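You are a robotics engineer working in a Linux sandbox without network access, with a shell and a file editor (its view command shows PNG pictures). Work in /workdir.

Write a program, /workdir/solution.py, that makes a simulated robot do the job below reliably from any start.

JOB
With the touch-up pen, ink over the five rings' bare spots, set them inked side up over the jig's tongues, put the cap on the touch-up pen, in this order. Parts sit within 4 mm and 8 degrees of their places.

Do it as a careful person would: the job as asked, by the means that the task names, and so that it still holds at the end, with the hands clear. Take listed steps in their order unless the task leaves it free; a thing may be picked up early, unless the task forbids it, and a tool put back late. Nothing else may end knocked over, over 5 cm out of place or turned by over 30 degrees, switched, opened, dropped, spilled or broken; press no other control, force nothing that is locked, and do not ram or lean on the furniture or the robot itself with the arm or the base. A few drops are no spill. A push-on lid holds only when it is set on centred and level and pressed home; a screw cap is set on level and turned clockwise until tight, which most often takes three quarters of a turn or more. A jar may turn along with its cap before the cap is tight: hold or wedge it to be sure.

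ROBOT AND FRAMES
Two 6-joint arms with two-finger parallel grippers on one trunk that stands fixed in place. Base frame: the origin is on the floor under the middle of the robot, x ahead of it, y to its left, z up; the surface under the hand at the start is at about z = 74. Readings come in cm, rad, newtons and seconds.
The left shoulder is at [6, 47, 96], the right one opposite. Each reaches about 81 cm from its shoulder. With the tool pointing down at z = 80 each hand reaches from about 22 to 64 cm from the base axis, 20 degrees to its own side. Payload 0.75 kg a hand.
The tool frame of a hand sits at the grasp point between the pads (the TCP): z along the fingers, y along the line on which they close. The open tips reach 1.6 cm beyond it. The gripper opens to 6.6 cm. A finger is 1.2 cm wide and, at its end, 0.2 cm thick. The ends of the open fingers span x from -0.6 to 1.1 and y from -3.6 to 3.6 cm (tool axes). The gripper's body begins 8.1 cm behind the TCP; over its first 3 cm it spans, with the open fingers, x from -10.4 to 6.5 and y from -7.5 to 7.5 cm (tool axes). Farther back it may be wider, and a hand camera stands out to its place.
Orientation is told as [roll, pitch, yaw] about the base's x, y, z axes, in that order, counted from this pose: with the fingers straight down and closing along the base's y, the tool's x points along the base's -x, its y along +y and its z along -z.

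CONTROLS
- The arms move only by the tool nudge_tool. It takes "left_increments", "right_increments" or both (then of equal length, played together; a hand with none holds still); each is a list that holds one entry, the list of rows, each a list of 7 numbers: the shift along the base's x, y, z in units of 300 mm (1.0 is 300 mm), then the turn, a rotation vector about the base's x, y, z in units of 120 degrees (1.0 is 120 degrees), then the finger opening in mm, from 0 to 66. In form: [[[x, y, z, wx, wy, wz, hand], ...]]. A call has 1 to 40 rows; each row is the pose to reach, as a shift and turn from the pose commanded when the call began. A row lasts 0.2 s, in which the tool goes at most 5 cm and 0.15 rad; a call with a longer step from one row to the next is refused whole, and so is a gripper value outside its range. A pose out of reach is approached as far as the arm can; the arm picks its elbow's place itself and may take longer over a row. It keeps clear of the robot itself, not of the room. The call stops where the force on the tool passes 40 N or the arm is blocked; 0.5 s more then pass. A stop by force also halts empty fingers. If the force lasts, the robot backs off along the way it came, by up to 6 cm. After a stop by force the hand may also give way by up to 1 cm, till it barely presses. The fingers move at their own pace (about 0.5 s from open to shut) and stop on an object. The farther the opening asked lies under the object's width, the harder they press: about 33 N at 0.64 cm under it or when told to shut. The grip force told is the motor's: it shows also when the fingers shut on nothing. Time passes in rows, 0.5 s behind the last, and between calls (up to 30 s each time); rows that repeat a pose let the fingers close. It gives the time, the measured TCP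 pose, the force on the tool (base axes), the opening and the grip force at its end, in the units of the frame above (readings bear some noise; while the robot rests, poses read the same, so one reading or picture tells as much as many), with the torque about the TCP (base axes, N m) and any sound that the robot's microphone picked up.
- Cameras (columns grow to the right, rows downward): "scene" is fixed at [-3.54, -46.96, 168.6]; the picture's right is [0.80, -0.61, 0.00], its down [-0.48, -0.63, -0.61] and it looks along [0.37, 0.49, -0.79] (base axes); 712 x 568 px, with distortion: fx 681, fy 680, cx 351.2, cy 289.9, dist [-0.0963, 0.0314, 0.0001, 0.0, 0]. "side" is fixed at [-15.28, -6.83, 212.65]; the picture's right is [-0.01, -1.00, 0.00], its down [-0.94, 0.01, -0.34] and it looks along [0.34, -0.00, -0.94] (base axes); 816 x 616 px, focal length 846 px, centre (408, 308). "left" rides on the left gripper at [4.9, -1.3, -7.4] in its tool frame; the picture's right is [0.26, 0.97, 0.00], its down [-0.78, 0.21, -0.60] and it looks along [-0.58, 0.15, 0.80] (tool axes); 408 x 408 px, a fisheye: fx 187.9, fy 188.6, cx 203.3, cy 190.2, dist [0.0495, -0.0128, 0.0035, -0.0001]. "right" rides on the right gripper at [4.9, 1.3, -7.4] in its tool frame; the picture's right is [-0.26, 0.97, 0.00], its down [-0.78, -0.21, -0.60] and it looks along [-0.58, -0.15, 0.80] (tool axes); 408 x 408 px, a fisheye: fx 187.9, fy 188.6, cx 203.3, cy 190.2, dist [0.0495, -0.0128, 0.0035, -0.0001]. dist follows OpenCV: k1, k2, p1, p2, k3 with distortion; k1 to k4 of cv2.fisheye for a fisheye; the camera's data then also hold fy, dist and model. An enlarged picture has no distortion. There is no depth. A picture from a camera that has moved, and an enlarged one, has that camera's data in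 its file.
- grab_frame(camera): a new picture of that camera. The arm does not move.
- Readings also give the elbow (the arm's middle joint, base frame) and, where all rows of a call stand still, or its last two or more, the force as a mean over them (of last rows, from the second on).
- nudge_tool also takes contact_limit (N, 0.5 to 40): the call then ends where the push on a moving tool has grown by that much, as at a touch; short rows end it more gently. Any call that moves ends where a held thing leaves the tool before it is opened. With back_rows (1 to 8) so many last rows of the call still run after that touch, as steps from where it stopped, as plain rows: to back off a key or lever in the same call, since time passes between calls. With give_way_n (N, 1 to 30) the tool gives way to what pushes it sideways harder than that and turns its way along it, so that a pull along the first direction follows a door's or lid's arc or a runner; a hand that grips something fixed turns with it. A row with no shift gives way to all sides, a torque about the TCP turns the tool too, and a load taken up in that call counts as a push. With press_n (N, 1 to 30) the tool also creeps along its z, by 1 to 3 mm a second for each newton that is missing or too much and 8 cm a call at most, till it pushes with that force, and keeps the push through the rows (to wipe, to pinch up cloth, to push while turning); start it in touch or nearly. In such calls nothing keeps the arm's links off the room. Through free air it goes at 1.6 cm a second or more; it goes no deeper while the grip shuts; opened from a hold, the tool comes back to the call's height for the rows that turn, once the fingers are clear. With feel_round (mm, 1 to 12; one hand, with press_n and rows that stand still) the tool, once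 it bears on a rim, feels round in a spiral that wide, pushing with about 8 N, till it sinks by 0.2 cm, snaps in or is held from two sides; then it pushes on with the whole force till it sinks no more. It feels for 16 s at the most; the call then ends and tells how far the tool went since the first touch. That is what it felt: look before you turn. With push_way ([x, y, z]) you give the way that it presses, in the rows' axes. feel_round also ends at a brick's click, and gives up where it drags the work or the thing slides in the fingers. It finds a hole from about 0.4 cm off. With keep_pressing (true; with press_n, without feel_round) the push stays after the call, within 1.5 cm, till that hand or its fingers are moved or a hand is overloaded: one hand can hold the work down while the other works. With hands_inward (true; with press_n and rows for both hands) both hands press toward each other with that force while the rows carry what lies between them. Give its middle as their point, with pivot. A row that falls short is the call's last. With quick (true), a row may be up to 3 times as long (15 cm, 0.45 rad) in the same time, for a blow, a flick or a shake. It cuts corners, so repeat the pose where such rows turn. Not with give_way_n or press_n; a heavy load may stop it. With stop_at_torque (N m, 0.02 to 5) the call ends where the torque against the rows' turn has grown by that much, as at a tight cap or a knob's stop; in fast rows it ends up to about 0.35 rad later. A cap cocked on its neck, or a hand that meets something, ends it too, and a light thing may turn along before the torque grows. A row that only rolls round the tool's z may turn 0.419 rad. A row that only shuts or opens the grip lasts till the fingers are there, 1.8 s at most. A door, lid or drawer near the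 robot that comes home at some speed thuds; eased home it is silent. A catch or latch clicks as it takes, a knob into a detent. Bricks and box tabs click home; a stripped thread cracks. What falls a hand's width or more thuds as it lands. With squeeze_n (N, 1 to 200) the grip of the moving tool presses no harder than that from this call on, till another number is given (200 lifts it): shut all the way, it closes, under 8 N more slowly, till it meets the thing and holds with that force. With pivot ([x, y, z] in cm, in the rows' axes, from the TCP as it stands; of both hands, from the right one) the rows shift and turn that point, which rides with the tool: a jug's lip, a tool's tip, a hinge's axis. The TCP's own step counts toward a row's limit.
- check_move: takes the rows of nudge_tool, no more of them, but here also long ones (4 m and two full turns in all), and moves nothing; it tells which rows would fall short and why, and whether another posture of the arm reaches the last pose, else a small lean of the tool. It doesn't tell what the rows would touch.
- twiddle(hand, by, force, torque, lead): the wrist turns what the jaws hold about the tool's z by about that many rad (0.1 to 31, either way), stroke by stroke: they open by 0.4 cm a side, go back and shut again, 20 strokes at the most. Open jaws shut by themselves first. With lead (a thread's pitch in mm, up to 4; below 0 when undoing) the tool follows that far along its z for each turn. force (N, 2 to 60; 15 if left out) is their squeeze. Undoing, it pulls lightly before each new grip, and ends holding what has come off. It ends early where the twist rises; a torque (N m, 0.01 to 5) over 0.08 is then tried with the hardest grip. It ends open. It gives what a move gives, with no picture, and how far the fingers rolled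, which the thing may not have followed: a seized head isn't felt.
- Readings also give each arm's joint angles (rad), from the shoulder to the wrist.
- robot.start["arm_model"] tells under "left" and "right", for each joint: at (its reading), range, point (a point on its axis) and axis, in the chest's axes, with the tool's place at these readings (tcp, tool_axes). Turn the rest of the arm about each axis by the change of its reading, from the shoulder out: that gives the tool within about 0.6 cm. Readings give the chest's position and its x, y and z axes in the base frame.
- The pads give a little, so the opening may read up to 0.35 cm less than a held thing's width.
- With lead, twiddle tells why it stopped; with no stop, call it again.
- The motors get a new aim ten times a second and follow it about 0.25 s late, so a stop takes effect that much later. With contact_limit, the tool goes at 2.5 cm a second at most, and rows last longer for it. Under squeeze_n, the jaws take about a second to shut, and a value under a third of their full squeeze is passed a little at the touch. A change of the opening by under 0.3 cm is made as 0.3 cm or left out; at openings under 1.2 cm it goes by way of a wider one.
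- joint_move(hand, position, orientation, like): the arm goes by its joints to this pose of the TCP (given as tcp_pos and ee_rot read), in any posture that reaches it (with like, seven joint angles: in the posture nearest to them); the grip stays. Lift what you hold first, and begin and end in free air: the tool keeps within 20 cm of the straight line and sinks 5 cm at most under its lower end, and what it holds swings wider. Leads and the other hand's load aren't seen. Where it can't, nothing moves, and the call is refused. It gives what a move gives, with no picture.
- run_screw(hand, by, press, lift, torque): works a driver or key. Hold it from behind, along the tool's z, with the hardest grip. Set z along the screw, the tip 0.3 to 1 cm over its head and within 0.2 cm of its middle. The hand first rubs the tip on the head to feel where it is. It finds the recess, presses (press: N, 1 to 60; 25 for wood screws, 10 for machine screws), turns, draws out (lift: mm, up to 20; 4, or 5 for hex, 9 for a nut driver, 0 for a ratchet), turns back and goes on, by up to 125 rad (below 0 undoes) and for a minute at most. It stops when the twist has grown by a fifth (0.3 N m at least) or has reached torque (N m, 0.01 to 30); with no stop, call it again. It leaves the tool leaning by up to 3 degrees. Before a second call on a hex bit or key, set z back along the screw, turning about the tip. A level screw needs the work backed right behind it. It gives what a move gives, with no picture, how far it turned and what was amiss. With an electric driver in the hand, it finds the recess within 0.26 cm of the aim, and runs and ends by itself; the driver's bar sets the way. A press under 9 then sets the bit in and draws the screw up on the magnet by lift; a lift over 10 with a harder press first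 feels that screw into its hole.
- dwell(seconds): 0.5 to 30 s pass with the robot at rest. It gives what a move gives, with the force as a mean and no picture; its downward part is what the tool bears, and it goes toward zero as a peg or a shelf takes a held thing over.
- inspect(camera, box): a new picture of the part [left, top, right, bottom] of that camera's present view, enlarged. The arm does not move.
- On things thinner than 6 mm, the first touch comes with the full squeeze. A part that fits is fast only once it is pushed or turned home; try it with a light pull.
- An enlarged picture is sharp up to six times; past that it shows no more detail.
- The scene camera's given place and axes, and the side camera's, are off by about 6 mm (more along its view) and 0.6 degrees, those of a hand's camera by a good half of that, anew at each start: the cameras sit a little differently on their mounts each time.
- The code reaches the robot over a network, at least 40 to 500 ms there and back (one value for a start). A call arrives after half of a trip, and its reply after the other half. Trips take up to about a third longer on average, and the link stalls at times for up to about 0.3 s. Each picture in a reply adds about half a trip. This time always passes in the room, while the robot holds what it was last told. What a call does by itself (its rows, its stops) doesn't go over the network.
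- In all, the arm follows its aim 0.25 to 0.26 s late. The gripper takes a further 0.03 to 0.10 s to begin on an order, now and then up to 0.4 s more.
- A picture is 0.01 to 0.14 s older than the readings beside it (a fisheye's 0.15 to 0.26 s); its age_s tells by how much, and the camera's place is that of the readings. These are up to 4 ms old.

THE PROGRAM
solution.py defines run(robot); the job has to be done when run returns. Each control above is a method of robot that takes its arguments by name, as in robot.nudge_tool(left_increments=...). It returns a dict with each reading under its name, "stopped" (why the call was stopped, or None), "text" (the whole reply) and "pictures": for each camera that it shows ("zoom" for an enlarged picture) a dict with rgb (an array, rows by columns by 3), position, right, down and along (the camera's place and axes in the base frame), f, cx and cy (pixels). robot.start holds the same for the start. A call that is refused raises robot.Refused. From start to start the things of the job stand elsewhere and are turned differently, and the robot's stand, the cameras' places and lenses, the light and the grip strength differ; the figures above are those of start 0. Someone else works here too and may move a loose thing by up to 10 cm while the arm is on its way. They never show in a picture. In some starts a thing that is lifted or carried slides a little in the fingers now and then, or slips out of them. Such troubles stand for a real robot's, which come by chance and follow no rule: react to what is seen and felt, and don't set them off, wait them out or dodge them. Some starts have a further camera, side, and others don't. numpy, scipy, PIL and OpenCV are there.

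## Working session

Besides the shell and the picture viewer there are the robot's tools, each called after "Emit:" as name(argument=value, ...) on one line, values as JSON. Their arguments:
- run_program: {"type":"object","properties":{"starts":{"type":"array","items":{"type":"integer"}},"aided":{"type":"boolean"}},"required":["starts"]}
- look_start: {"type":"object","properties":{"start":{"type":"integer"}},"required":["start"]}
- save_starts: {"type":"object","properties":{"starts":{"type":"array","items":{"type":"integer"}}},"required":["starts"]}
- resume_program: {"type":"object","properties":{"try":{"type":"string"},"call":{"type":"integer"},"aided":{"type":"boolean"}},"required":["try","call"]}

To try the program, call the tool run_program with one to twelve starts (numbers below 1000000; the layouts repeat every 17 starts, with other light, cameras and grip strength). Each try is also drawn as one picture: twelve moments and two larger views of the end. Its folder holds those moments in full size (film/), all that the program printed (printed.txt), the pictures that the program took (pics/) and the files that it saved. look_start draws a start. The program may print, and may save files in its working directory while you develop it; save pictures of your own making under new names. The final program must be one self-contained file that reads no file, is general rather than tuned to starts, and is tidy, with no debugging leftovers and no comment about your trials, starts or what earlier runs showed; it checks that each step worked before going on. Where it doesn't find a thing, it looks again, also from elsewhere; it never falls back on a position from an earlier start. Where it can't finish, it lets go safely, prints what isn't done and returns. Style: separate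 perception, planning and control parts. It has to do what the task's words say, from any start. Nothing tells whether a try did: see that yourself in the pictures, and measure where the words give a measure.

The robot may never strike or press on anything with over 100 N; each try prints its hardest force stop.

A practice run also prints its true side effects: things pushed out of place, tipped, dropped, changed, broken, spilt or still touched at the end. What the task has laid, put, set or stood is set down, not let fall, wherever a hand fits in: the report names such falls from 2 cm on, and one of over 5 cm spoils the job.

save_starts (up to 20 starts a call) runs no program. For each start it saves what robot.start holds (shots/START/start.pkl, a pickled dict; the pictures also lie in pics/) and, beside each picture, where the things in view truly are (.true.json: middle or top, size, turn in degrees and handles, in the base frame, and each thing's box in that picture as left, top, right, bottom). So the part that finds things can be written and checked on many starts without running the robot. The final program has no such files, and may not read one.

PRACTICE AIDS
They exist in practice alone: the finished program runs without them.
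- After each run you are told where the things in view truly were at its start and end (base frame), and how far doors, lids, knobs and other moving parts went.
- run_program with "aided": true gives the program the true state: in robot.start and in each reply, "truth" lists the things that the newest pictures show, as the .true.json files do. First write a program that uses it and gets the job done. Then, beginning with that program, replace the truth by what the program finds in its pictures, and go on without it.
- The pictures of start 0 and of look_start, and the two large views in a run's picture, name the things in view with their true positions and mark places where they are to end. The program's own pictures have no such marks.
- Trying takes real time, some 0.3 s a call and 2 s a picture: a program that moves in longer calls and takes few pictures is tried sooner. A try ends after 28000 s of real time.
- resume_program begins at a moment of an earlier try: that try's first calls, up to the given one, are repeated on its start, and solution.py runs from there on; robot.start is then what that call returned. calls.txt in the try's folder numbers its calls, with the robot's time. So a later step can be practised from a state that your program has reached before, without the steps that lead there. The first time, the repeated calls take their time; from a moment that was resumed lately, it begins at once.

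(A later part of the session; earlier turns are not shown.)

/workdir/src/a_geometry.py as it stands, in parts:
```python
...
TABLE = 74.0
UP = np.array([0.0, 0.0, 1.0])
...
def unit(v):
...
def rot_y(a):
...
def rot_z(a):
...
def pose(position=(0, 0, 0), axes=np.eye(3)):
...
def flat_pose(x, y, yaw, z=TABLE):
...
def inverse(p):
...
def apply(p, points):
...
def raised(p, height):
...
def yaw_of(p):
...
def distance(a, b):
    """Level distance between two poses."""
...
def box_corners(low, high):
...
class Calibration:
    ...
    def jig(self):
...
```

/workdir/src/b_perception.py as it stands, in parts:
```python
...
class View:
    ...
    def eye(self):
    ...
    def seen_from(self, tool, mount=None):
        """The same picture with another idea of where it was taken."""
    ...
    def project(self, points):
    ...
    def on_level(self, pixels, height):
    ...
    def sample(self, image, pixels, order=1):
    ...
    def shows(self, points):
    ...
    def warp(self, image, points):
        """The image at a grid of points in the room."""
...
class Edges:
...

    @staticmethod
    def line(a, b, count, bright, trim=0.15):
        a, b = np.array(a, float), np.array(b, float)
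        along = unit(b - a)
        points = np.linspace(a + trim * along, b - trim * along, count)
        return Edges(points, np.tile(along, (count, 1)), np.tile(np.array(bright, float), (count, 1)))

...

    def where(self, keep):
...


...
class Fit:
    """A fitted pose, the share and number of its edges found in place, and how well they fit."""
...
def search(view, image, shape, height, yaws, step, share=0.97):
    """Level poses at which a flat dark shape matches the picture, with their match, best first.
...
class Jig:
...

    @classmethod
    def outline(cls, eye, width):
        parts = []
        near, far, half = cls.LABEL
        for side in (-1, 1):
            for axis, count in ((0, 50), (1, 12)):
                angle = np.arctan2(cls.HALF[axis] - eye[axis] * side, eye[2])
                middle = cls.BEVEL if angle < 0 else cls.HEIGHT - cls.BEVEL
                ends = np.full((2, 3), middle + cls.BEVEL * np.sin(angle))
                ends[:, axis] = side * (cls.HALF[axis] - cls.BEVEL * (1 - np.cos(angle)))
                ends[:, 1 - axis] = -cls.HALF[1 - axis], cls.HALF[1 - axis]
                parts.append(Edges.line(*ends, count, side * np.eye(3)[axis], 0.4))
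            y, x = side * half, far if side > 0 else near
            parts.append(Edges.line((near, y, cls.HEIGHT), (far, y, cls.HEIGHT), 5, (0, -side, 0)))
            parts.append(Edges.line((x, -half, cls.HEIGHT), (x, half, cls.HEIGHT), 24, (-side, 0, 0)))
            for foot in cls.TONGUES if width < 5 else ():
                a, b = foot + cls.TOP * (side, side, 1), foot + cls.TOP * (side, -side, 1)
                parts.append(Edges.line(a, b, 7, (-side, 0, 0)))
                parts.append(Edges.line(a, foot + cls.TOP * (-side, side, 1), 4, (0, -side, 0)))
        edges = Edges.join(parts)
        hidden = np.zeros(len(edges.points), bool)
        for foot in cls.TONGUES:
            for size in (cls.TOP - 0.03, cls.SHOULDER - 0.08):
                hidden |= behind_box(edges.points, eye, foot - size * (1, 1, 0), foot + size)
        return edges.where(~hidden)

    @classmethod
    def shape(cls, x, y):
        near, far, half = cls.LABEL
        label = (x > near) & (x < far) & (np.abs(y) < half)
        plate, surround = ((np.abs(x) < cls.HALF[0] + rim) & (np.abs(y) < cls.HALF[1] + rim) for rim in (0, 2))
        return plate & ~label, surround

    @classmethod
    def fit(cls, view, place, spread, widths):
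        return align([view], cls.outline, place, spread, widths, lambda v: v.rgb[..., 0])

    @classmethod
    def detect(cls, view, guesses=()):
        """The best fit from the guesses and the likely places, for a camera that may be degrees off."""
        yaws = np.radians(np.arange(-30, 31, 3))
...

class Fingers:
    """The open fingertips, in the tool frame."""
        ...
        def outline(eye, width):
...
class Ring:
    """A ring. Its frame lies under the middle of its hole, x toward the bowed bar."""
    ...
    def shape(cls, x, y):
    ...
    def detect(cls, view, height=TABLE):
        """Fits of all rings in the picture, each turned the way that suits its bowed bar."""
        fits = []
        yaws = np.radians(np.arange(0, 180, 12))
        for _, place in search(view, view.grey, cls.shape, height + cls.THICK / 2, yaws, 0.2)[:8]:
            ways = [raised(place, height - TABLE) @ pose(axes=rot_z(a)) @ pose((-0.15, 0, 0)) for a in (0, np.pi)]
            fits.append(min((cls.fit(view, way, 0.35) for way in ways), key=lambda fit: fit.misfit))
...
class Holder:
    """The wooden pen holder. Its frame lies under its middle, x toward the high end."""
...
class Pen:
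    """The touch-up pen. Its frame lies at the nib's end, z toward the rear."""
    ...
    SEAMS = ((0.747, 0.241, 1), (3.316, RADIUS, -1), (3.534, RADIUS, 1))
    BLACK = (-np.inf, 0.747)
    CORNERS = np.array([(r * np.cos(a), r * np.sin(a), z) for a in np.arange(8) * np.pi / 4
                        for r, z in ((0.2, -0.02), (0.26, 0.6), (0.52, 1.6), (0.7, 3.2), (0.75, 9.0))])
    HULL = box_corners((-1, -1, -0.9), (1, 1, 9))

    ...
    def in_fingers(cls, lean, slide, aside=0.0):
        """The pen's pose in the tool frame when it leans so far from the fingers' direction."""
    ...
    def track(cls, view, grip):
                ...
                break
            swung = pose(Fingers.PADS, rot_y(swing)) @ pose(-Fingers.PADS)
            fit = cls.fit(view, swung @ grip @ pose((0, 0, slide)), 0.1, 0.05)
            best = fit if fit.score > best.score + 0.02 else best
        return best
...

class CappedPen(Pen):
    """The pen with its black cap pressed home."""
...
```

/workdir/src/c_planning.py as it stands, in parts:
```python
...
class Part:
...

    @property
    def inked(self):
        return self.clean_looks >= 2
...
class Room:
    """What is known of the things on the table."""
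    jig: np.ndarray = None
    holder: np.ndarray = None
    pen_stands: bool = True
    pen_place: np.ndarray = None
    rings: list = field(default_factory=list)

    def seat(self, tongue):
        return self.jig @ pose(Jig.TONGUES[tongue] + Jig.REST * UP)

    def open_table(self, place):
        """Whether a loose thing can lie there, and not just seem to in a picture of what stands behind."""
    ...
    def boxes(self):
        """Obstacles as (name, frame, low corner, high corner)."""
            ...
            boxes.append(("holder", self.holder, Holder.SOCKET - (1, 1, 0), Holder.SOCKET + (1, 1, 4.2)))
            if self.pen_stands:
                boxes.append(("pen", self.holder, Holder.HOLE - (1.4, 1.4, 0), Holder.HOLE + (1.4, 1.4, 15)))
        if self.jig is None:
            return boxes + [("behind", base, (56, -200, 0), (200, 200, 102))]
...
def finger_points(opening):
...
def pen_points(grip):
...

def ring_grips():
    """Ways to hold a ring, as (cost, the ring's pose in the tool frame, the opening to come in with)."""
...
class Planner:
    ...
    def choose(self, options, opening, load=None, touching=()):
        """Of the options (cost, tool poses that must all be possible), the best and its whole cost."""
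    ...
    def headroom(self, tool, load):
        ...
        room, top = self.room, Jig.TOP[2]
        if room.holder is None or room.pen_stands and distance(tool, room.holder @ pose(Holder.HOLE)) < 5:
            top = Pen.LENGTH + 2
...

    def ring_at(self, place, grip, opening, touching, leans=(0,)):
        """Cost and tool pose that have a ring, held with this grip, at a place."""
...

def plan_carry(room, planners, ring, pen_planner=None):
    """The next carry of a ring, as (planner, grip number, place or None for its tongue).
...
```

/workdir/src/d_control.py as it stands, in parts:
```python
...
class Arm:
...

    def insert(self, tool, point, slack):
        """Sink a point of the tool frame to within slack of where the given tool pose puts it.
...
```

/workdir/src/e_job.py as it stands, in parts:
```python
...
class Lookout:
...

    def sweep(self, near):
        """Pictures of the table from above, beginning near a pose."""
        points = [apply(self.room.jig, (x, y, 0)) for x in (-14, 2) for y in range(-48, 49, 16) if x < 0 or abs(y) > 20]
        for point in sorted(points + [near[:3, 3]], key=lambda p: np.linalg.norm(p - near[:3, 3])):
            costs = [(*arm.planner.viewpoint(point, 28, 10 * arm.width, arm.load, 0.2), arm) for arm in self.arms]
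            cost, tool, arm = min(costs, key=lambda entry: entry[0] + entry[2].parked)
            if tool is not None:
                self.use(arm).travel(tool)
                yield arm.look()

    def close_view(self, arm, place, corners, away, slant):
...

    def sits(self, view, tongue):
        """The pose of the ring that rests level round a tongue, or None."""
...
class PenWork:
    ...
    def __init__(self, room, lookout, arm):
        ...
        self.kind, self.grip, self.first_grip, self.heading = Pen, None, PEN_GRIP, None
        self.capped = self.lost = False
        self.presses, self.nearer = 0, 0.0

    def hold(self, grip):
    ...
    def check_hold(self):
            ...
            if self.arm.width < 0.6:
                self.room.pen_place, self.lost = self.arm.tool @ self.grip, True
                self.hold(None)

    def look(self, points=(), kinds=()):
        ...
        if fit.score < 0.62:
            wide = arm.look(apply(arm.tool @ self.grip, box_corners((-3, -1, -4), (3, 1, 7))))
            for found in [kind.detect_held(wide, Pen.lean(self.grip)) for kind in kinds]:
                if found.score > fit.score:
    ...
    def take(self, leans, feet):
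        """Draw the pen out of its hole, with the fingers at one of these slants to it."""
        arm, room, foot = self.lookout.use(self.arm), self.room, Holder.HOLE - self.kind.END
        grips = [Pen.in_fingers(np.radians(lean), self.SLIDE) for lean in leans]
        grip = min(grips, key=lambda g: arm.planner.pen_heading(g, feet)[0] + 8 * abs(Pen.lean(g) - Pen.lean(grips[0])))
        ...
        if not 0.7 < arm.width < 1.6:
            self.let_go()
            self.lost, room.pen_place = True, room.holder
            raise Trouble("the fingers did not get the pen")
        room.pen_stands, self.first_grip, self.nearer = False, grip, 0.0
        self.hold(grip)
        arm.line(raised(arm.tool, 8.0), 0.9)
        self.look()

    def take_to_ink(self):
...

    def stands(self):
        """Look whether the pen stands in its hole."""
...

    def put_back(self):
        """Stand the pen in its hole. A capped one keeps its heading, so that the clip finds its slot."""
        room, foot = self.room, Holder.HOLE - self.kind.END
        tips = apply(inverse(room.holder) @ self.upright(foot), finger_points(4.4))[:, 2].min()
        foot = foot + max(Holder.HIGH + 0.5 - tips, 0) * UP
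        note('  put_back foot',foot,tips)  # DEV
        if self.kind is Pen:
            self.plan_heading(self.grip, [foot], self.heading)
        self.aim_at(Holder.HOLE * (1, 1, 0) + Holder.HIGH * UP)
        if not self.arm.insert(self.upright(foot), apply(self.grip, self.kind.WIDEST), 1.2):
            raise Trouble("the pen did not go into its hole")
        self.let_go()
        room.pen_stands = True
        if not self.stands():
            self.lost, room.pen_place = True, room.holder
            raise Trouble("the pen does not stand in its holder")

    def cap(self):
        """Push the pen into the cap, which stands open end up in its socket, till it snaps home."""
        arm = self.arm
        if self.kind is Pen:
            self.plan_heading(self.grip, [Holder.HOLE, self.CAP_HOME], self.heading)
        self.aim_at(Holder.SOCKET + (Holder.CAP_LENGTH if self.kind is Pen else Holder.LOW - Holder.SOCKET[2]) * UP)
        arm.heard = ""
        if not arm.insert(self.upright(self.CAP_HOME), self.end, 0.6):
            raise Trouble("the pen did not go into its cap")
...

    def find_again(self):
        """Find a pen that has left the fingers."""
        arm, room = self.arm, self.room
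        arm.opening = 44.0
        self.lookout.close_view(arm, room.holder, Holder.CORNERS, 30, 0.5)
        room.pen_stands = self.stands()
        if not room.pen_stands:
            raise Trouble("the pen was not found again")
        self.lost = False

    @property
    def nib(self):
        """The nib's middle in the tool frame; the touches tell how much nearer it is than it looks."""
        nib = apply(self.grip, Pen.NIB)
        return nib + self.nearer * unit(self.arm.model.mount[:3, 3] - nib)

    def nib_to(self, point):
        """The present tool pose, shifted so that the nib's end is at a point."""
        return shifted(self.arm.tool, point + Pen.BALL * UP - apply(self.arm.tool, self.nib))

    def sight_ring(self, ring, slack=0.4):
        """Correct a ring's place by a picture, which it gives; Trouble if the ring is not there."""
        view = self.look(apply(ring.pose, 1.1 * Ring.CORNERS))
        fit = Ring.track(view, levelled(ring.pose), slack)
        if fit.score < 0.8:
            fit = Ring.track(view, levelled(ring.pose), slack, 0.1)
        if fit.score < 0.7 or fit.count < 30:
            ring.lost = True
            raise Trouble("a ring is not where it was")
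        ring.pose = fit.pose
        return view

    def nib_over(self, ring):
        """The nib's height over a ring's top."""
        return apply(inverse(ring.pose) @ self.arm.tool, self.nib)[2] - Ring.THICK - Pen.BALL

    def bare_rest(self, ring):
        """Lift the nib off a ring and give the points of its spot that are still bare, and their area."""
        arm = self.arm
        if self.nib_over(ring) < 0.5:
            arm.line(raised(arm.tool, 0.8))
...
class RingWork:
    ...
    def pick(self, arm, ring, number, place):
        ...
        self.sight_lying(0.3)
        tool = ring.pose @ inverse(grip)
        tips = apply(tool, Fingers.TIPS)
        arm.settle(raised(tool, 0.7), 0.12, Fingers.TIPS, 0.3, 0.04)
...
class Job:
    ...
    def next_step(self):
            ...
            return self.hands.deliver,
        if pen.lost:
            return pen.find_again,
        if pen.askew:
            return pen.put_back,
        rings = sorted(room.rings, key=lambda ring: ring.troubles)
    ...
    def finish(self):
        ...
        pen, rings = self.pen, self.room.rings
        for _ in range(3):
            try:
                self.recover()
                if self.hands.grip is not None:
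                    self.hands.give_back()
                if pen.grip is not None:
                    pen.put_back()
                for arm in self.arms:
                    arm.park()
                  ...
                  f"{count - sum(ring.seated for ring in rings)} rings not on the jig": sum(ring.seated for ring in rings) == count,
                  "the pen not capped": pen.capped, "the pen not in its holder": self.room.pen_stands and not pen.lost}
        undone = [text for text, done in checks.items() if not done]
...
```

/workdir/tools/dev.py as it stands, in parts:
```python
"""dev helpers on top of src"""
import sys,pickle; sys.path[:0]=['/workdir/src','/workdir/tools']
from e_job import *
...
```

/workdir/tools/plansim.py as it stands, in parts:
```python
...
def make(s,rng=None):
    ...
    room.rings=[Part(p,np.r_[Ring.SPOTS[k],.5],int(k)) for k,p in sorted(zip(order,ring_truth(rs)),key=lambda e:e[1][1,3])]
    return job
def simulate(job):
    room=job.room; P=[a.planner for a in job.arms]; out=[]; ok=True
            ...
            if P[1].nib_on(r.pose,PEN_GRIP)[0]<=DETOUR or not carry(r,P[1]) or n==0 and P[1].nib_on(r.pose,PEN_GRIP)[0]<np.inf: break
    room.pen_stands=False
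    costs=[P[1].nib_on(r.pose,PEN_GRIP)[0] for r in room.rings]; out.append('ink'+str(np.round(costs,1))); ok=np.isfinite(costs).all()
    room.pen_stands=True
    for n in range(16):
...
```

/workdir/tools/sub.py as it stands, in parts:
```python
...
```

View /tmp/m.png

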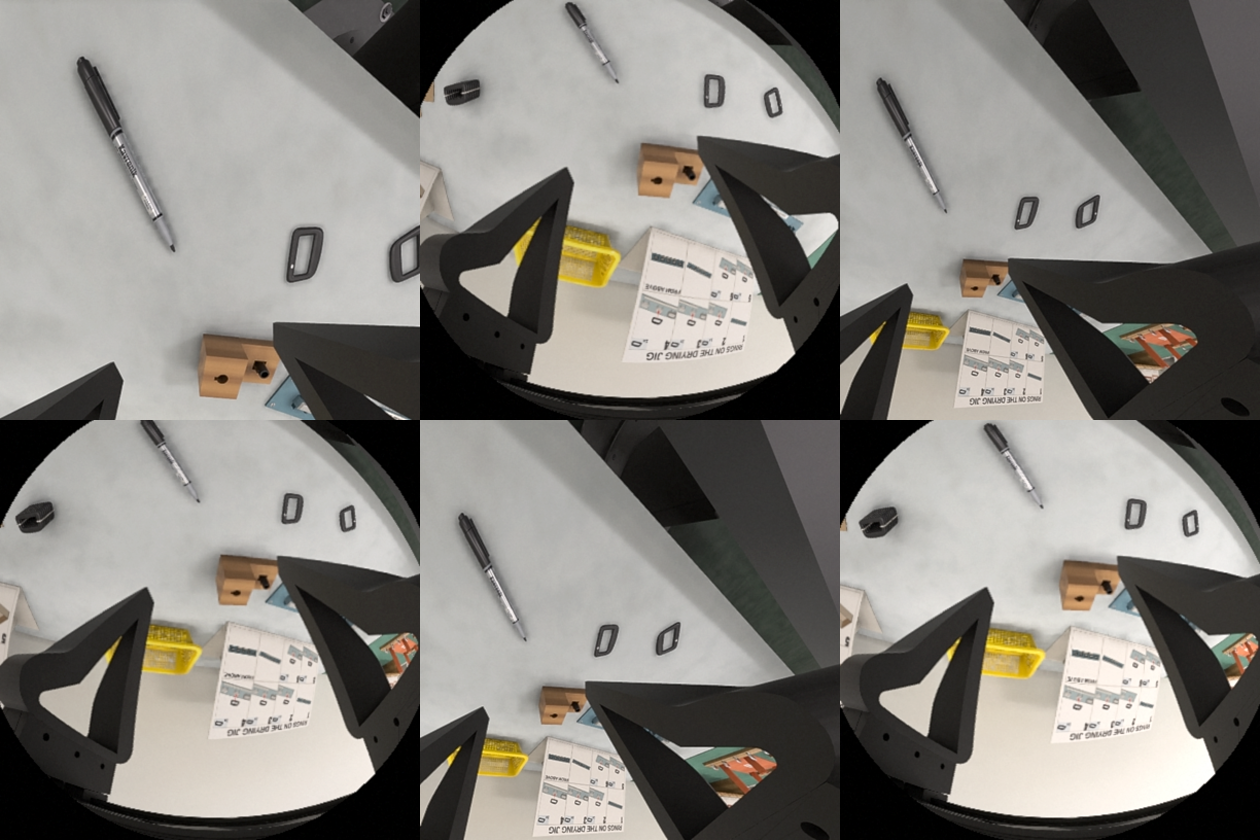

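```bash
cd /workdir; cat > /tmp/t6.py <<'E'
import sys; sys.path.insert(0,'/workdir/tools')
from dev import *
L=load('039_start2')['log'][3:]
v=L[0]['view']; k=v.rgb.shape[0]/420
nib=v.on_level(np.array([174,251.])*k,74.6); rear=v.on_level(np.array([81,57.])*k,74.65)
print(nib,rear,np.linalg.norm(rear-nib),np.degrees(np.arctan2(*(rear-nib)[1::-1])))
ims=[]
for e in (L[0],L[2],L[4]):
    u,w=np.meshgrid(np.arange(-1,15.5,1/70),np.arange(-1.5,1.5,1/70)); d=unit(rear-nib); n=np.cross(UP,d)
    im=np.clip(e['view'].warp(e['view'].rgb,nib+u[...,None]*d+w[...,None]*n),0,255).astype(np.uint8)
    for z in range(15): cv2.line(im,(70*(z+1),0),(70*(z+1),20),(255,0,0)); cv2.putText(im,str(z),(70*(z+1)+2,14),0,.45,(255,0,0))
    ims.append(im)
mont(ims,'/tmp/m.png',1)
E
python /tmp/t6.py
```

```text
[ 36.36 -29.89  74.6 ] [ 27.1  -40.6   74.65] 14.157524971301997 -130.8309390323295
```

View /tmp/m.png

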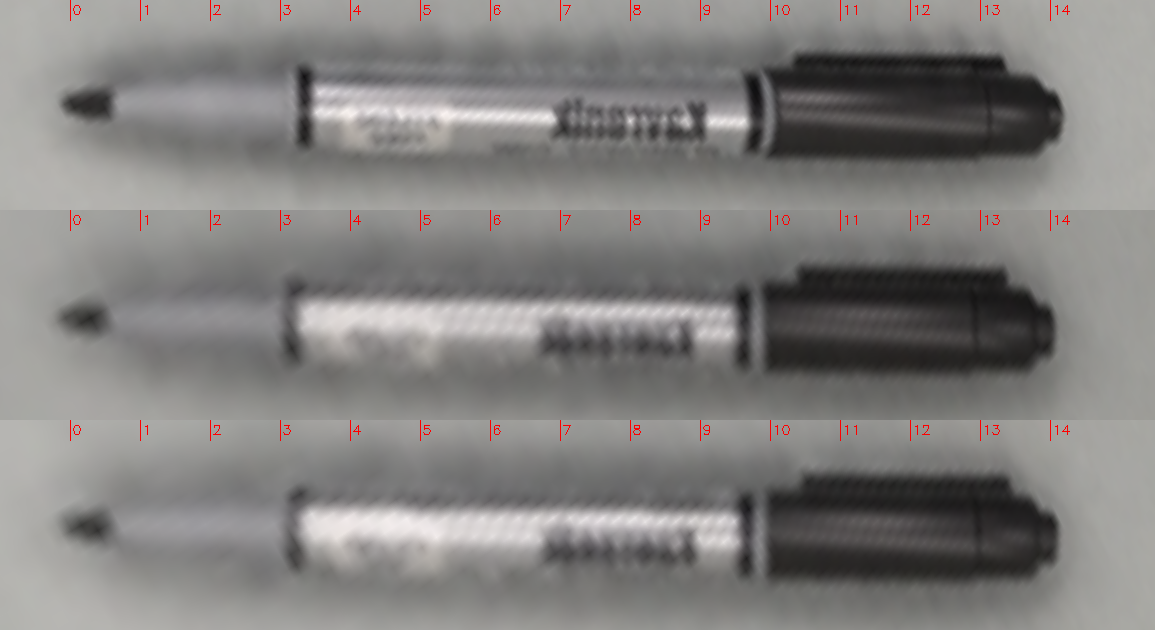

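```bash
cd /workdir; python - <<'E'
import sys; sys.path.insert(0,'tools')
from sub import sub
s=open('src/b_perception.py').read()
a=s.index('    @classmethod\n    def detect_held'); b=s.index('class CappedPen')
s=s[:a]+'''    @classmethod
    def detect_held(cls, view, grip):
        """Search the plane between the fingers, far round a grip, for the edges of the pen's black parts."""
        local = view.seen_from(np.eye(4))
        grey = np.log(cv2.GaussianBlur(view.grey, (0, 0), view.focal[0] / 600) + 10)
        shifts = np.array([(x, 0, z) for x in np.arange(-0.6, 0.7, 0.2) for z in np.arange(-4, 3.4, 0.12)])
        found = []
        for angle in np.radians(np.arange(-30, 31, 0.75)):
            swung = cls.swung(grip, angle)
            edges = cls.outline(apply(inverse(swung), local.eye), 2)
            edges = edges.where(edges.bright.any(1))
            bright, dark = (local.project(apply(swung, edges.points + side * edges.bright + shifts[:, None]))
                            for side in (0.1, -0.1))
            contrast = np.clip(local.sample(grey, bright) - local.sample(grey, dark), -0.3, 0.4)
            match = (contrast * local.sample(local.clear, dark, 0)).mean(1)
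            found.append((match.max(), swung @ pose(shifts[match.argmax()])))
        fits = [cls.fit(view, guess, 0.2) for _, guess in sorted(found, key=lambda entry: -entry[0])[:10]]
        return cls.fit(view, max(fits, key=lambda fit: fit.score).pose, 0.1)

    @classmethod
    def lying(cls, x, y, yaw, slope=0.0):
        """The pose of a pen on the table, with its nib at x, y and its rear toward yaw."""
        return pose((x, y, TABLE + cls.RADIUS), rot_z(yaw) @ rot_y(np.pi / 2 - slope))

    @classmethod
    def detect_lying(cls, view):
        """Search the table for the black rear, then round it for the black band and nib."""
        def shape(x, y):
            return (np.abs(x) < 2.2) & (np.abs(y) < 0.7), (np.abs(x) < 3.2) & (np.abs(y) < 1.8)

        grey = np.log(view.grey + 10)
        middle = np.mean(cls.MARKS[-1][:2])
        shifts = np.array([(0, y, z) for y in np.arange(-0.4, 0.41, 0.1) for z in np.arange(-0.8, 0.81, 0.08)])
        marks = [(np.array([(0, y, z) for y in (-half, half) for z in np.linspace(low + 0.06, high - 0.06, 4)]),
                  np.array([(0, y, z) for y in (-half, half) for z in (low - 0.2, high + 0.2)]))
                 for low, high, half in cls.MARKS]
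        best = Fit(None)
        for _, place in search(view, view.grey, shape, TABLE + cls.RADIUS, np.radians(np.arange(0, 180, 15)), 0.2)[:12]:
            for degrees in np.r_[-16:16:0.5, 164:196:0.5]:
                guess = cls.lying(*place[:2, 3], yaw_of(place) + np.radians(degrees)) @ pose(-middle * UP)
                if view.shows(apply(guess, [(0, 0, -0.5), (0, 0, 3.4), (0, 0, cls.LENGTH)])).all():
                    contrasts = [np.subtract(*(view.sample(grey, view.project(apply(guess, points + shifts[:, None]))).mean(1)
                                               for points in mark[::-1])) for mark in marks]
                    match = np.prod(np.maximum(contrasts, 0), axis=0) ** (1 / len(marks))
                    if match.max() > best.score:
                        best = Fit(guess @ pose(shifts[match.argmax()]), match.max())
        return best


'''+s[b:]
open('src/b_perception.py','w').write(s)
sub('src/b_perception.py',
('''            swung = pose(Fingers.PADS, rot_y(swing)) @ pose(-Fingers.PADS)
            fit = cls.fit(view, swung @ grip @ pose((0, 0, slide)), 0.1, 0.05)
''','''            fit = cls.fit(view, cls.swung(grip, swing) @ pose((0, 0, slide)), 0.1, 0.05)
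'''),
('''    @staticmethod
    def lean(grip):''','''    @staticmethod
    def swung(grip, angle):
        return pose(Fingers.PADS, rot_y(angle)) @ pose(-Fingers.PADS) @ grip

    @staticmethod
    def lean(grip):'''),
('''    BLACK = (-np.inf, 0.747)
''','''    BLACK = (-np.inf, 0.747)
    # From, to and half width of the black stretches by which a lying pen is told.
    MARKS = ((0.05, 0.7, 0.06), (3.3, 3.55, 0.3), (9.65, 14.0, 0.35))
'''))
E
cat > /tmp/t7.py <<'E'
import sys; sys.path.insert(0,'/workdir/tools')
from dev import *
L=load('039_start2')['log'][3:]
for e in L:
    t=time.time(); f=Pen.detect_lying(e['view']); print('%.2f'%f.score,None if f.pose is None else (f.pose[:3,3],np.degrees(np.arctan2(f.pose[1,2],f.pose[0,2])).round(1)),'%.1fs'%(time.time()-t))
for s in (2,4):
    L=load(f'038_start{s}')['log'][:23:2]
    print([round(float(Pen.detect_lying(e['view']).score),2) for e in L])
E
python /tmp/t7.py
```

```text
0.83 (array([ 36.44, -29.83,  74.6 ]), np.float64(-130.5)) 0.7s
0.13 (array([ 70.67, -10.56,  74.6 ]), np.float64(81.5)) 1.3s
0.54 (array([ 36.53, -29.74,  74.6 ]), np.float64(-130.0)) 0.9s
0.14 (array([ 44.04, -23.09,  74.6 ]), np.float64(75.5)) 1.1s
0.55 (array([ 36.48, -29.81,  74.6 ]), np.float64(-130.5)) 0.9s
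0.30 (array([ 36.64, -29.68,  74.6 ]), np.float64(-130.5)) 1.1s
[0.16, 0.18, 0.15, 0.09, 0.42, 0.19, 0.22, 0.21, 0.28, 0.18, 0.23, 0.14]
[0.16, 0.12, 0.13, 0.27, 0.14, 0.14, 0.22, 0.19, 0.24, 0.17, 0.19, 0.15]
```

```bash
cd /workdir; python - <<'E'
import sys; sys.path.insert(0,'tools')
from sub import sub
sub('src/b_perception.py',
('''        """Search the table for the black rear, then round it for the black band and nib."""''',
 '''        """Search the table for the black rear, then round it for the black band and nib; best fit first."""'''),
('''        best = Fit(None)
        for _, place in search(view, view.grey, shape, TABLE + cls.RADIUS, np.radians(np.arange(0, 180, 15)), 0.2)[:12]:
''','''        fits = []
        for _, place in search(view, view.grey, shape, TABLE + cls.RADIUS, np.radians(np.arange(0, 180, 15)), 0.2)[:12]:
            best = Fit(None)
'''),
('''                        best = Fit(guess @ pose(shifts[match.argmax()]), match.max())
        return best
''','''                        best = Fit(guess @ pose(shifts[match.argmax()]), match.max())
            fits.append(best)
        return sorted((fit for fit in fits if fit.score > 0.25), key=lambda fit: -fit.score)
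'''),
('''    @classmethod
    def holds(cls, view, place, foot, heights):
        """Whether something black stands over the hole or the socket at these heights."""
        line = apply(place, foot + np.linspace(*heights, 12)[:, None] * UP)
''','''    @classmethod
    def holds(cls, view, place, foot):
        """Whether the pen's black rear shows where it does when the nib's end is at this foot."""
        line = apply(place, foot + np.linspace(11, 13.5, 12)[:, None] * UP)
'''))
sub('src/c_planning.py',
('''    """What is known of the things on the table."""
    jig: np.ndarray = None
    holder: np.ndarray = None
    pen_stands: bool = True
    pen_place: np.ndarray = None
''','''    """What is known of the things on the table.

    A pen that stands in the holder has a foot, its nib's place in the holder's frame; one that
    lies on the table has a place.
    """
    jig: np.ndarray = None
    holder: np.ndarray = None
    pen_foot: np.ndarray = field(default_factory=Holder.HOLE.copy)
    pen_place: np.ndarray = None
'''),
('''            if self.pen_stands:
                boxes.append(("pen", self.holder, Holder.HOLE - (1.4, 1.4, 0), Holder.HOLE + (1.4, 1.4, 15)))
''','''            if self.pen_foot is not None:
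                boxes.append(("pen", self.holder, self.pen_foot - (1.4, 1.4, 0), self.pen_foot + (1.4, 1.4, 14.5)))
        if self.pen_place is not None:
            boxes.append(("pen", self.pen_place, (-0.9, -0.9, 0), (0.9, 0.9, Pen.LENGTH)))
'''),
('''room.pen_stands and distance(tool, room.holder @ pose(Holder.HOLE)) < 5:''','''room.pen_foot is not None and distance(tool, room.holder @ pose(room.pen_foot)) < 5:'''),
('''def ring_grips():''','''def lying_grip(lean, slide):
    """A grip on a pen that lies on the table, with the fingertips just down on the table."""
    tips = [(x, 0, Fingers.REACH) for x in (Fingers.BACK, Fingers.FRONT)]
    return Pen.in_fingers(lean, slide, apply(inverse(Pen.in_fingers(lean, slide)), tips)[:, 0].max() - Pen.RADIUS)


def ring_grips():'''),
('''    def ring_at(self, place''','''    def pen_at(self, place, grip, held=False):
        """Cost of having a lying pen at a place with this grip; a held one has to fit there, too."""
        tool = place @ inverse(grip)
        return self.choose([(0, [tool, raised(tool, 3.0)])], 34.0, pen_points(grip) if held else None, ("table", "pen"))[0]

    def ring_at(self, place'''),
('''def plan_carry(''','''def pen_places(near, slope=0.0):
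    """Poses for laying the pen down, nearest first."""
    places = [Pen.lying(x, y, yaw, slope) @ pose(-7 * np.cos(slope) * UP if slope == 0 else (0, 0, 0))
              for x in range(30, 52, 4) for y in range(-42, 10, 4) for yaw in np.radians(np.arange(0, 360, 30))]
    return sorted(places, key=lambda place: distance(place, near))


def plan_rescue(room, planner):
    """How to take up the lying pen: a grip, and a better place to lay it in, or None if it can go home."""
    grips, homing = [], []
    for degrees, slide in itertools.product((56, 63, 70, 80, 90, 105, 120), (8.4, 7.4, 9.3)):
        grips.append(lying_grip(np.radians(degrees), slide))
        homing.append(planner.pen_heading(grips[-1], [Holder.HOLE + UP])[0] + (degrees - 56) / 7 if degrees <= 70 else np.inf)

    def costs(place, held):
        return np.array([planner.pen_at(place, grip, held) + abs(k % 3) / 2 for k, grip in enumerate(grips)])

    here = costs(room.pen_place, False)
    plans = [(np.min(here + homing), np.argmin(here + homing), None)]
    for place in pen_places(room.pen_place) if plans[0][0] > 3 * DETOUR and here.min() < np.inf else ():
        there = costs(place, True)
        cost = np.min(here + there) + np.min(there + homing) + 2 * DETOUR
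        if cost < np.inf:
            plans.append((cost, np.argmin(here + there), place))
        if len(plans) > 25:
            break
    cost, number, place = min(plans, key=lambda plan: plan[0])
    return (grips[number], place) if cost < np.inf else None


def plan_carry('''))
sub('src/d_control.py',
('''    def insert(self, tool, point, slack):''','''    def pinch(self, tool, width, squeeze):
        """Set the fingertips on the table as the given pose has them, and shut them on something so wide."""
        tips, opening = apply(tool, Fingers.TIPS), self.opening
        self.settle(raised(tool, 0.7), 0.12, Fingers.TIPS, 0.3, 0.04)
        self.lower(Fingers.TIPS, tips - 0.4 * UP, 2.0)
        note('  pinch',np.round(10*(apply(self.tool,Fingers.TIPS)-tips),1),self.force)  # DEV
        if apply(self.tool, Fingers.TIPS)[2] > tips[2] + 0.35:
            raise Trouble("the fingers did not get down to the table")
        self.ease()
        note('  eased',np.round(10*(apply(self.tool,Fingers.TIPS)-tips),1),self.force)  # DEV
        self.grip(0, 5, squeeze_n=squeeze)
        if abs(self.width - width) > 0.55:
            self.grip(opening)
            raise Trouble("the fingers did not get hold")

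    def insert(self, tool, point, slack):'''))
s=open('src/e_job.py').read()
a=s.index('        tool = ring.pose @ inverse(grip)\n        tips ='); b=s.index('        self.hold(grip)\n        self.taken_at')
s=s[:a]+'''        arm.pinch(ring.pose @ inverse(grip), np.ptp(apply(grip, Ring.CORNERS)[:, 1]), self.SQUEEZE)
'''+s[b:]
a=s.index('    def stands(self):'); b=s.index('    def cap(self):')
s=s[:a]+'''    def put_back(self):
        """Stand the pen in its hole. A capped one keeps its heading, so that the cap's clip finds its
        slot; if that does not help, it goes into the cap's socket."""
        room = self.room
        self.put_backs += 1
        well, rim = (Holder.SOCKET, Holder.LOW) if self.capped and self.put_backs > 2 else (Holder.HOLE, Holder.HIGH)
        foot = well - self.kind.END
        if self.heading is None:
            self.plan_heading(self.grip, [foot + UP])
        tips = apply(inverse(room.holder) @ self.upright(foot), finger_points(4.4))[:, 2].min()
        short = max(rim + 0.5 - tips, 0) * UP
        note('  put_back foot',foot,short)  # DEV
        if self.kind is Pen:
            self.plan_heading(self.grip, [foot + short], self.heading)
        self.aim_at(np.r_[well[:2], rim])
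        slack = min(1.2, (rim - well[2]) / 3)
        if not self.arm.insert(self.upright(foot + short), apply(self.grip, self.kind.WIDEST), slack):
            raise Trouble("the pen did not go into its hole")
        room.pen_foot, self.lost_at = foot, room.holder
        self.let_go()
        if not Holder.holds(self.sight_holder(), room.holder, foot):
            raise Trouble("the pen does not stand in its holder")
        self.lost_at = None

'''+s[b:]
a=s.index('    def find_again(self):'); b=s.index('    @property\n    def nib(self)')
s=s[:a]+'''    def find_again(self):
        """Find a pen that has left the fingers: standing in the holder, or lying on the table."""
        room = self.room
        self.arm.opening, room.pen_place = 44.0, None
        self.searches += 1
        if self.searches % 2 and distance(self.lost_at, room.holder) < 8:
            self.lookout.close_view(self.arm, room.holder, Holder.CORNERS, 30, 0.5)
            view = self.sight_holder()
            feet = [foot for foot in (Holder.HOLE - self.kind.END, self.CAP_HOME) if Holder.holds(view, room.holder, foot)]
            room.pen_foot = feet[0] if feet else None
            if feet:
                self.lost_at = None
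                return
        if not self.capped:
            self.lookout.find_pen(self.arm, self.lost_at)
        self.lost_at = None

    def take_up(self):
        """Take the pen off the table, to put it back or first to lay it where it is better reached."""
        arm, room = self.lookout.use(self.arm), self.room
        self.lost_at, plan = room.pen_place, plan_rescue(room, arm.planner)
        if plan is None:
            raise Trouble("the pen lies out of reach")
        grip, place = plan
        note('  rescue',np.degrees(Pen.lean(grip)),apply(inverse(grip),(0,0,0)),None if place is None else place[:3,2:].T)  # DEV
        arm.opening = 34.0
        arm.travel(raised(room.pen_place @ inverse(grip), 3.0))
        arm.line(raised(room.pen_place @ inverse(grip), 1.6))
        arm.pinch(room.pen_place @ inverse(grip), 2 * Pen.RADIUS - 0.1, 200)
        room.pen_place = self.lost_at = self.heading = None
        self.first_grip, self.put_backs = PEN_GRIP, 0
        self.hold(grip)
        arm.line(raised(arm.tool, 2.5), 0.9)
        if place is not None:
            self.lay_down(place)

    def lay_down(self, place):
        arm = self.arm
        tool = place @ inverse(self.grip)
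        arm.travel(raised(tool, 2.5))
        arm.line(raised(tool, 0.8))
        arm.lower(Fingers.TIPS, apply(tool, Fingers.TIPS) - 0.6 * UP, 2.0, 0.15)
        arm.ease()
        self.lost_at = place
        arm.grip(24)
        self.hold(None)
        arm.line(raised(arm.tool, 3.5), 0.9)

    def give_up(self):
        """Lay the held pen on the table, as flat as its grip allows."""
        for slope in np.radians([0, 15, 30, 45, 60]):
            for place in pen_places(self.arm.tool, slope):
                if self.arm.planner.pen_at(place, self.grip, True) < DETOUR:
                    return self.lay_down(place)

'''+s[b:]
open('src/e_job.py','w').write(s)
sub('src/e_job.py',
('''    def sweep(self, near):
        """Pictures of the table from above, beginning near a pose."""
        points = [apply(self.room.jig, (x, y, 0)) for x in (-14, 2) for y in range(-48, 49, 16) if x < 0 or abs(y) > 20]
        for point in sorted(points + [near[:3, 3]], key=lambda p: np.linalg.norm(p - near[:3, 3])):
''','''    def sweep(self, near, half=None):
        """Pictures of the table from above, beginning near a pose; with half, of squares twice as wide."""
        places = [flat_pose(x, self.room.jig[1, 3] + y, 0) for x in (31, 45, 59) for y in range(-48, 49, 16)]
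        for place in sorted([near, *filter(self.room.open_table, places)], key=lambda p: distance(p, near)):
            point = np.r_[place[:2, 3], TABLE]
'''),
('''                self.use(arm).travel(tool)
                yield arm.look()
''','''                self.use(arm).travel(tool)
                yield arm.look(half and point + box_corners((-half, -half, 0), (half, half, 0)))
'''),
('''    def sits(self, view, tongue):''','''    def find_pen(self, arm, near):
        """Search the table for the lying pen; close looks from two sides have to show it."""
        corners = box_corners((-1, -2.5, -2), (1, 2.5, Pen.LENGTH + 2))
        for view in self.sweep(near, 15):
            places = [fit.pose for fit in Pen.detect_lying(view) if self.room.open_table(fit.pose @ pose(8 * UP))]
            for place in places[:2]:
                for away, slant in ((24, 0.4), (20, 0.1)):
                    fits = [fit for fit in Pen.detect_lying(self.close_view(arm, place, corners, away, slant))
                            if fit.score > 0.45 and distance(fit.pose, place) < 3]
                    note('  lying pen',[(round(f.score,2),f.pose[:2,3]) for f in fits])  # DEV
                    if not fits:
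                        break
                    place = fits[0].pose
                else:
                    self.room.pen_foot, self.room.pen_place = None, place
                    return
        raise Trouble("the pen was not found again")

    def sits(self, view, tongue):'''),
('''        self.capped = self.lost = False
        self.presses, self.nearer = 0, 0.0
''','''        self.capped, self.lost_at, self.nearer = False, None, 0.0
        self.presses = self.put_backs = self.searches = 0
'''),
('''                self.room.pen_place, self.lost = self.arm.tool @ self.grip, True
                self.hold(None)
''','''                self.lost_at = self.arm.tool @ self.grip
                self.hold(None)
                if distance(self.lost_at, self.room.holder @ pose(Holder.HOLE)) < 2:
                    self.room.pen_foot = Holder.HOLE - self.kind.END
'''),
('''            for found in [kind.detect_held(wide, Pen.lean(self.grip)) for kind in kinds]:''',
 '''            for found in [kind.detect_held(wide, self.grip) for kind in kinds]:'''),
('''            wide = arm.look(apply(arm.tool @ self.grip, box_corners((-3, -1, -4), (3, 1, 7))))
''','''            wide = arm.look(apply(arm.tool @ self.grip, box_corners((-3, -1, -3.5), (3, 1, 7))))
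'''),
('''        """Draw the pen out of its hole, with the fingers at one of these slants to it."""
        arm, room, foot = self.lookout.use(self.arm), self.room, Holder.HOLE - self.kind.END
''','''        """Draw the pen out of the holder, with the fingers at one of these slants to it."""
        arm, room, foot = self.lookout.use(self.arm), self.room, self.room.pen_foot
        feet = [foot, *feet]
'''),
('''            self.let_go()
            self.lost, room.pen_place = True, room.holder
            raise Trouble("the fingers did not get the pen")
        room.pen_stands, self.first_grip, self.nearer = False, grip, 0.0
''','''            self.lost_at = room.holder
            self.let_go()
            raise Trouble("the fingers did not get the pen")
        room.pen_foot, self.first_grip, self.nearer, self.put_backs = None, grip, 0.0, 0
'''),
('''        arm.line(raised(arm.tool, 8.0), 0.9)
        self.look()
''','''        arm.line(raised(arm.tool, 8.0), 0.9)
        self.look(kinds=[Pen, CappedPen] if foot[0] < 0 else ())
'''),
('''        if pen.lost:
            return pen.find_again,
''','''        if pen.lost_at is not None:
            return pen.find_again,
        if room.pen_place is not None:
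            return pen.take_up,
'''),
('''        if pen.askew:
''','''        if pen.askew and pen.kind is Pen:
'''),
('''        for _ in range(3):
            try:
                self.recover()
                if self.hands.grip is not None:
                    self.hands.give_back()
                if pen.grip is not None:
                    pen.put_back()
''','''        for release in (pen.put_back, pen.put_back, pen.give_up, pen.give_up):
            try:
                self.recover()
                if self.hands.grip is not None:
                    self.hands.give_back()
                if pen.grip is not None:
                    release()
'''),
('''self.room.pen_stands and not pen.lost}''','''self.room.pen_foot is not None and pen.lost_at is None}'''))
sub('src/c_planning.py',
('''    places = [Pen.lying(x, y, yaw, slope) @ pose(-7 * np.cos(slope) * UP if slope == 0 else (0, 0, 0))
''','''    places = [Pen.lying(x - 7 * np.cos(yaw), y - 7 * np.sin(yaw), yaw, slope)
'''),
('''abs(k % 3) / 2''','''k % 3 / 2'''))
sub('tools/plansim.py',('room.pen_stands=False','room.pen_foot=None'),('room.pen_stands=True','room.pen_foot=Holder.HOLE'))
sub('tools/dev.py',("    return job\ndef ring_truth","""    if 'pen_stands' in job.room.__dict__:
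        job.room.pen_foot=Holder.HOLE; job.pen=PenWork(job.room,job.lookout,job.arms[1])
    for a in job.arms: a.reply={}
    return job
def ring_truth"""))
E
grep -n "pen_stands\|\.lost\b" src/*.py | grep -v ring
cat > /tmp/t8.py <<'E'
import sys; sys.path.insert(0,'/workdir/tools')
from plansim import *
rng=np.random.default_rng(0)
for s in range(17):
    job=make(s); room=job.room; room.pen_foot=None; P=job.arms[1].planner; out=[]; t=time.time()
    room.rings=[r for r in room.rings]
    homing=[round(float(P.pen_heading(lying_grip(D(d),8.4),[Holder.HOLE+UP])[0]),1) for d in (56,63,70)]
    for k in range(6):
        room.pen_place=Pen.lying(rng.uniform(28,room.jig[0,3]-9),rng.uniform(-15,10),rng.uniform(0,6.28))
        p=plan_rescue(room,P); out.append('X' if p is None else '%d%s'%(round(np.degrees(Pen.lean(p[0]))),'' if p[1] is None else '>'))
    print(s,homing,out,'%.0fs'%(time.time()-t),flush=True)
E
python /tmp/t8.py
```

```text
0 [0.8, 0.8, 0.9] ['X', '70', '105>', 'X', '63', '105>'] 16s
1 [0.8, 0.8, 0.9] ['90>', '105>', '90>', 'X', '105>', '105>'] 12s
2 [0.7, 0.8, 0.9] ['X', '105>', 'X', 'X', '63', '120>'] 11s
3 [0.7, 0.8, 0.9] ['105>', '105>', '90>', '70', 'X', '56'] 9s
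4 [0.7, 0.8, 0.8] ['X', '120>', 'X', '80>', '56', 'X'] 4s
5 [0.8, 0.8, 0.9] ['X', 'X', '70', '105>', 'X', '63'] 4s
6 [0.7, 0.8, 0.9] ['120>', '90>', 'X', '120>', '70', '90>'] 11s
7 [0.7, 0.8, 0.9] ['X', '105>', '105>', '105>', '90>', '120>'] 14s
8 [0.9, 0.9, 0.9] ['120>', '56', '70', 'X', '56', '120>'] 10s
9 [0.7, 0.8, 0.9] ['56', '70', 'X', 'X', '63', '56'] 0s
10 [0.8, 0.8, 0.9] ['X', '120>', '105>', '105>', 'X', '105>'] 24s
11 [0.7, 0.8, 0.9] ['105>', '105>', 'X', '56', 'X', '105>'] 13s
12 [0.8, 0.8, 0.9] ['X', 'X', 'X', 'X', 'X', '80>'] 3s
13 [0.7, 0.8, 0.9] ['105>', 'X', 'X', '105>', 'X', 'X'] 5s
14 [0.8, 0.8, 0.9] ['63', 'X', '90>', '120>', '105>', '70'] 16s
15 [0.9, 0.9, 0.9] ['X', 'X', 'X', '56', 'X', '70'] 1s
16 [0.8, 0.8, 0.9] ['90>', '120>', '120>', '70', 'X', '63'] 7s
```

```bash
cd /workdir; cat > /tmp/t8.py <<'E'
import sys,collections; sys.path.insert(0,'/workdir/tools')
from plansim import *
rng=np.random.default_rng(0); C=collections.Counter()
def staged(s):
    job=make(s); room=job.room; P=[a.planner for a in job.arms]
    for r in room.rings:
        if P[1].nib_on(r.pose,PEN_GRIP)[0]>DETOUR: r.pose=plan_carry(room,P,r,P[1])[2]
    room.pen_foot=None; return job
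def drop(room):
    while True:
        a=apply(room.holder,Holder.HOLE); b=room.rings[rng.integers(5)].pose[:3,3]; n=a+(b-a)*rng.uniform(.2,1)+rng.normal(0,1.5,3)
        p=Pen.lying(n[0],n[1],rng.uniform(0,6.28)); pts=apply(p,np.arange(15)[:,None]*UP)
        h=apply(inverse(room.holder),pts); j=apply(inverse(room.jig),pts)
        if not (np.abs(h[:,:2])<Holder.HALF+.6).all(1).any() and not (np.abs(j[:,:2])<(1.5,19)).all(1).any() and pts[:,0].min()>19: return p
if __name__=='__main__':
  for s in range(17):
    job=staged(s); room=job.room
    for k in range(12):
        room.pen_place=drop(room); res=[]
        for name,arms,flips,slides,leans in (('base',[1],[0],(8.4,7.4,9.3),(56,63,70,80,90,105,120)),('slides',[1],[0],(8.4,7,5.5,10,11.5),(56,63,70,80,90,105,120,135)),
             ('flip',[1],[0,1],(8.4,7,5.5,10,11.5),(56,63,70,80,90,105,120,135)),('left',[0,1],[0,1],(8.4,7,5.5,10,11.5),(56,63,70,80,90,105,120,135))):
            ok=any(job.arms[a].planner.pen_at(room.pen_place,pose(axes=rot_z(np.pi*f))@lying_grip(D(l),sl))<np.inf for a in arms for f in flips for sl in slides for l in leans)
            C[name]+=ok
        C['n']+=1
        if not ok: print(s,np.round(apply(room.pen_place,[(0,0,0),(0,0,14)])[:,:2]).tolist(),np.round(room.holder[:2,3]),room.jig[0,3])
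  print(C)
E
python /tmp/t8.py
```

```text
0 [[36.0, -21.0], [23.0, -16.0]] [ 41. -30.] 43.4
4 [[59.0, -16.0], [65.0, -29.0]] [ 48. -15.] 58.3
6 [[43.0, -13.0], [44.0, 1.0]] [ 48. -24.] 48.4
6 [[43.0, -5.0], [43.0, 9.0]] [ 48. -24.] 48.4
7 [[23.0, 7.0], [20.0, -6.0]] [ 48. -20.] 48.4
7 [[43.0, -11.0], [43.0, 3.0]] [ 48. -20.] 48.4
8 [[25.0, 7.0], [19.0, -6.0]] [ 26. -15.] 43.4
8 [[26.0, -8.0], [35.0, 3.0]] [ 26. -15.] 43.4
9 [[45.0, -20.0], [59.0, -16.0]] [ 51. -26.] 58.4
10 [[42.0, -11.0], [44.0, 3.0]] [ 42. -22.] 48.4
11 [[23.0, 10.0], [23.0, 24.0]] [36. -3.] 43.4
11 [[29.0, 5.0], [42.0, 3.0]] [36. -3.] 43.4
12 [[30.0, -8.0], [33.0, 6.0]] [ 31. -17.] 48.4
16 [[48.0, -21.0], [56.0, -33.0]] [ 47. -29.] 53.3
16 [[44.0, -36.0], [39.0, -23.0]] [ 47. -29.] 53.3
Counter({'n': 204, 'left': 189, 'flip': 185, 'slides': 178, 'base': 141})
```

```bash
cd /workdir; python - <<'E'
s=open('src/c_planning.py').read()
a=s.index('def plan_rescue'); b=s.index('def plan_carry')
s=s[:a]+'''def plan_rescue(room, planner):
    """How to take up the lying pen: a grip, and a better place to lay it in, or None if it can go home."""
    def best(grips, place, held, count=1):
        costs = [(cost + planner.pen_at(place, grip, held), cost, grip) for cost, grip in grips]
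        return sorted(costs, key=lambda entry: entry[0])[:count]

    homing, others = [], []
    for degrees, slide in itertools.product((56, 63, 70), (8.4, 7.5, 9.3)):
        grip = lying_grip(np.radians(degrees), slide)
        homing.append((planner.pen_heading(grip, [Holder.HOLE + UP])[0] + (degrees - 56) / 7 + abs(slide - 8.4), grip))
    for flip, degrees, slide in itertools.product((0, np.pi), (56, 66, 78, 90, 105, 120, 135), (5.5, 7, 8.4, 10, 11.5)):
        others.append((abs(degrees - 95) / 30 + abs(slide - 7.5) / 3, pose(axes=rot_z(flip)) @ lying_grip(np.radians(degrees), slide)))
    (cost, _, grip), = best(homing, room.pen_place, False)
    plans = [(cost, grip, None)]
    carrying = [(cost, grip) for cost, _, grip in best(others, room.pen_place, False, 4) if cost < np.inf]
    for place in pen_places(room.pen_place) if carrying and cost > 2 * DETOUR else ():
        (onward, _, _), = best(homing[:4:3], place, True)
        if onward < DETOUR + min(cost for cost, _ in homing):
            (cost, _, grip), = best(carrying, place, True)
            plans += [(cost + onward + 2 * DETOUR, grip, place)] * int(cost < np.inf)
        if len(plans) > 20:
            break
    cost, grip, place = min(plans, key=lambda plan: plan[0])
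    return (grip, place) if cost < np.inf else None


'''+s[b:]
s=s.replace("raised(tool, 3.0)])], 34.0,","raised(tool, 3.0)])], 30.0,")
open('src/c_planning.py','w').write(s)
s=open('src/e_job.py').read().replace("arm.opening = 34.0","arm.opening = 30.0").replace("        arm.grip(24)\n","        arm.grip(22)\n")
open('src/e_job.py','w').write(s)
E
cat > /tmp/t9.py <<'E'
import sys; sys.path.insert(0,'/tmp')
from t8 import *
for s in range(17):
    job=staged(s); room=job.room; out=[]; t=time.time()
    for k in range(5):
        room.pen_place=drop(room); p=plan_rescue(room,job.arms[1].planner)
        out.append('X' if p is None else '%d%s'%(round(np.degrees(Pen.lean(p[0]))),'' if p[1] is None else '>'))
    print(s,*out,'%.0fs'%(time.time()-t),end=' | ',flush=True)
E
python /tmp/t9.py; grep -E " 16[12]\.[0-9] s" runs/039_start2/calls.txt; tail -2 runs/039_start2/calls.txt
cat > tools/exp.py <<'E'
from dev import *
@runner
def run(robot):
    job=load_job(robot,'039_start2','dropped.pkl'); room=job.room; room.pen_foot=None
    pen=job.pen; pen.lost_at=flat_pose(36,-28,0)
    for k in range(8):
        step=job.next_step(); job.log(step)
        if step[0].__name__ in('stage','take_to_ink'): break
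        try: step[0](*step[1:])
        except Trouble as t: print(t); job.recover()
E
```

```text
0 -120> -90> 63 63 56 3s | 1 56 -105> X 120> -90> 2s | 2 70 -90> -105> 70 -90> 3s | 3 70 X 105> -105> 90> 2s | 4 -90> 105> -105> -105> -120> 4s | 5 -105> 56 120> -105> 90> 4s | 6 63 -105> -105> 56 105> 2s | 7 X 90> 70 90> -105> 2s | 8 70 56 90> -90> -90> 2s | 9 -90> -90> -105> 63 63 2s | 10 63 90> 70 56 70 1s | 11 X 70 X X X 0s | 12 X 90> 56 -78> 105> 1s | 13 56 -105> -90> 70 -78> 2s | 14 -90> 56 56 -90> 90> 2s | 15 -90> 90> 105> -105> 70 3s | 16 56 -105> 105> 70 56 2s | 81 161.7 s nudge_tool
82 161.7 s inspect
83 161.8 s grab_frame
82 161.7 s inspect
83 161.8 s grab_frame
```

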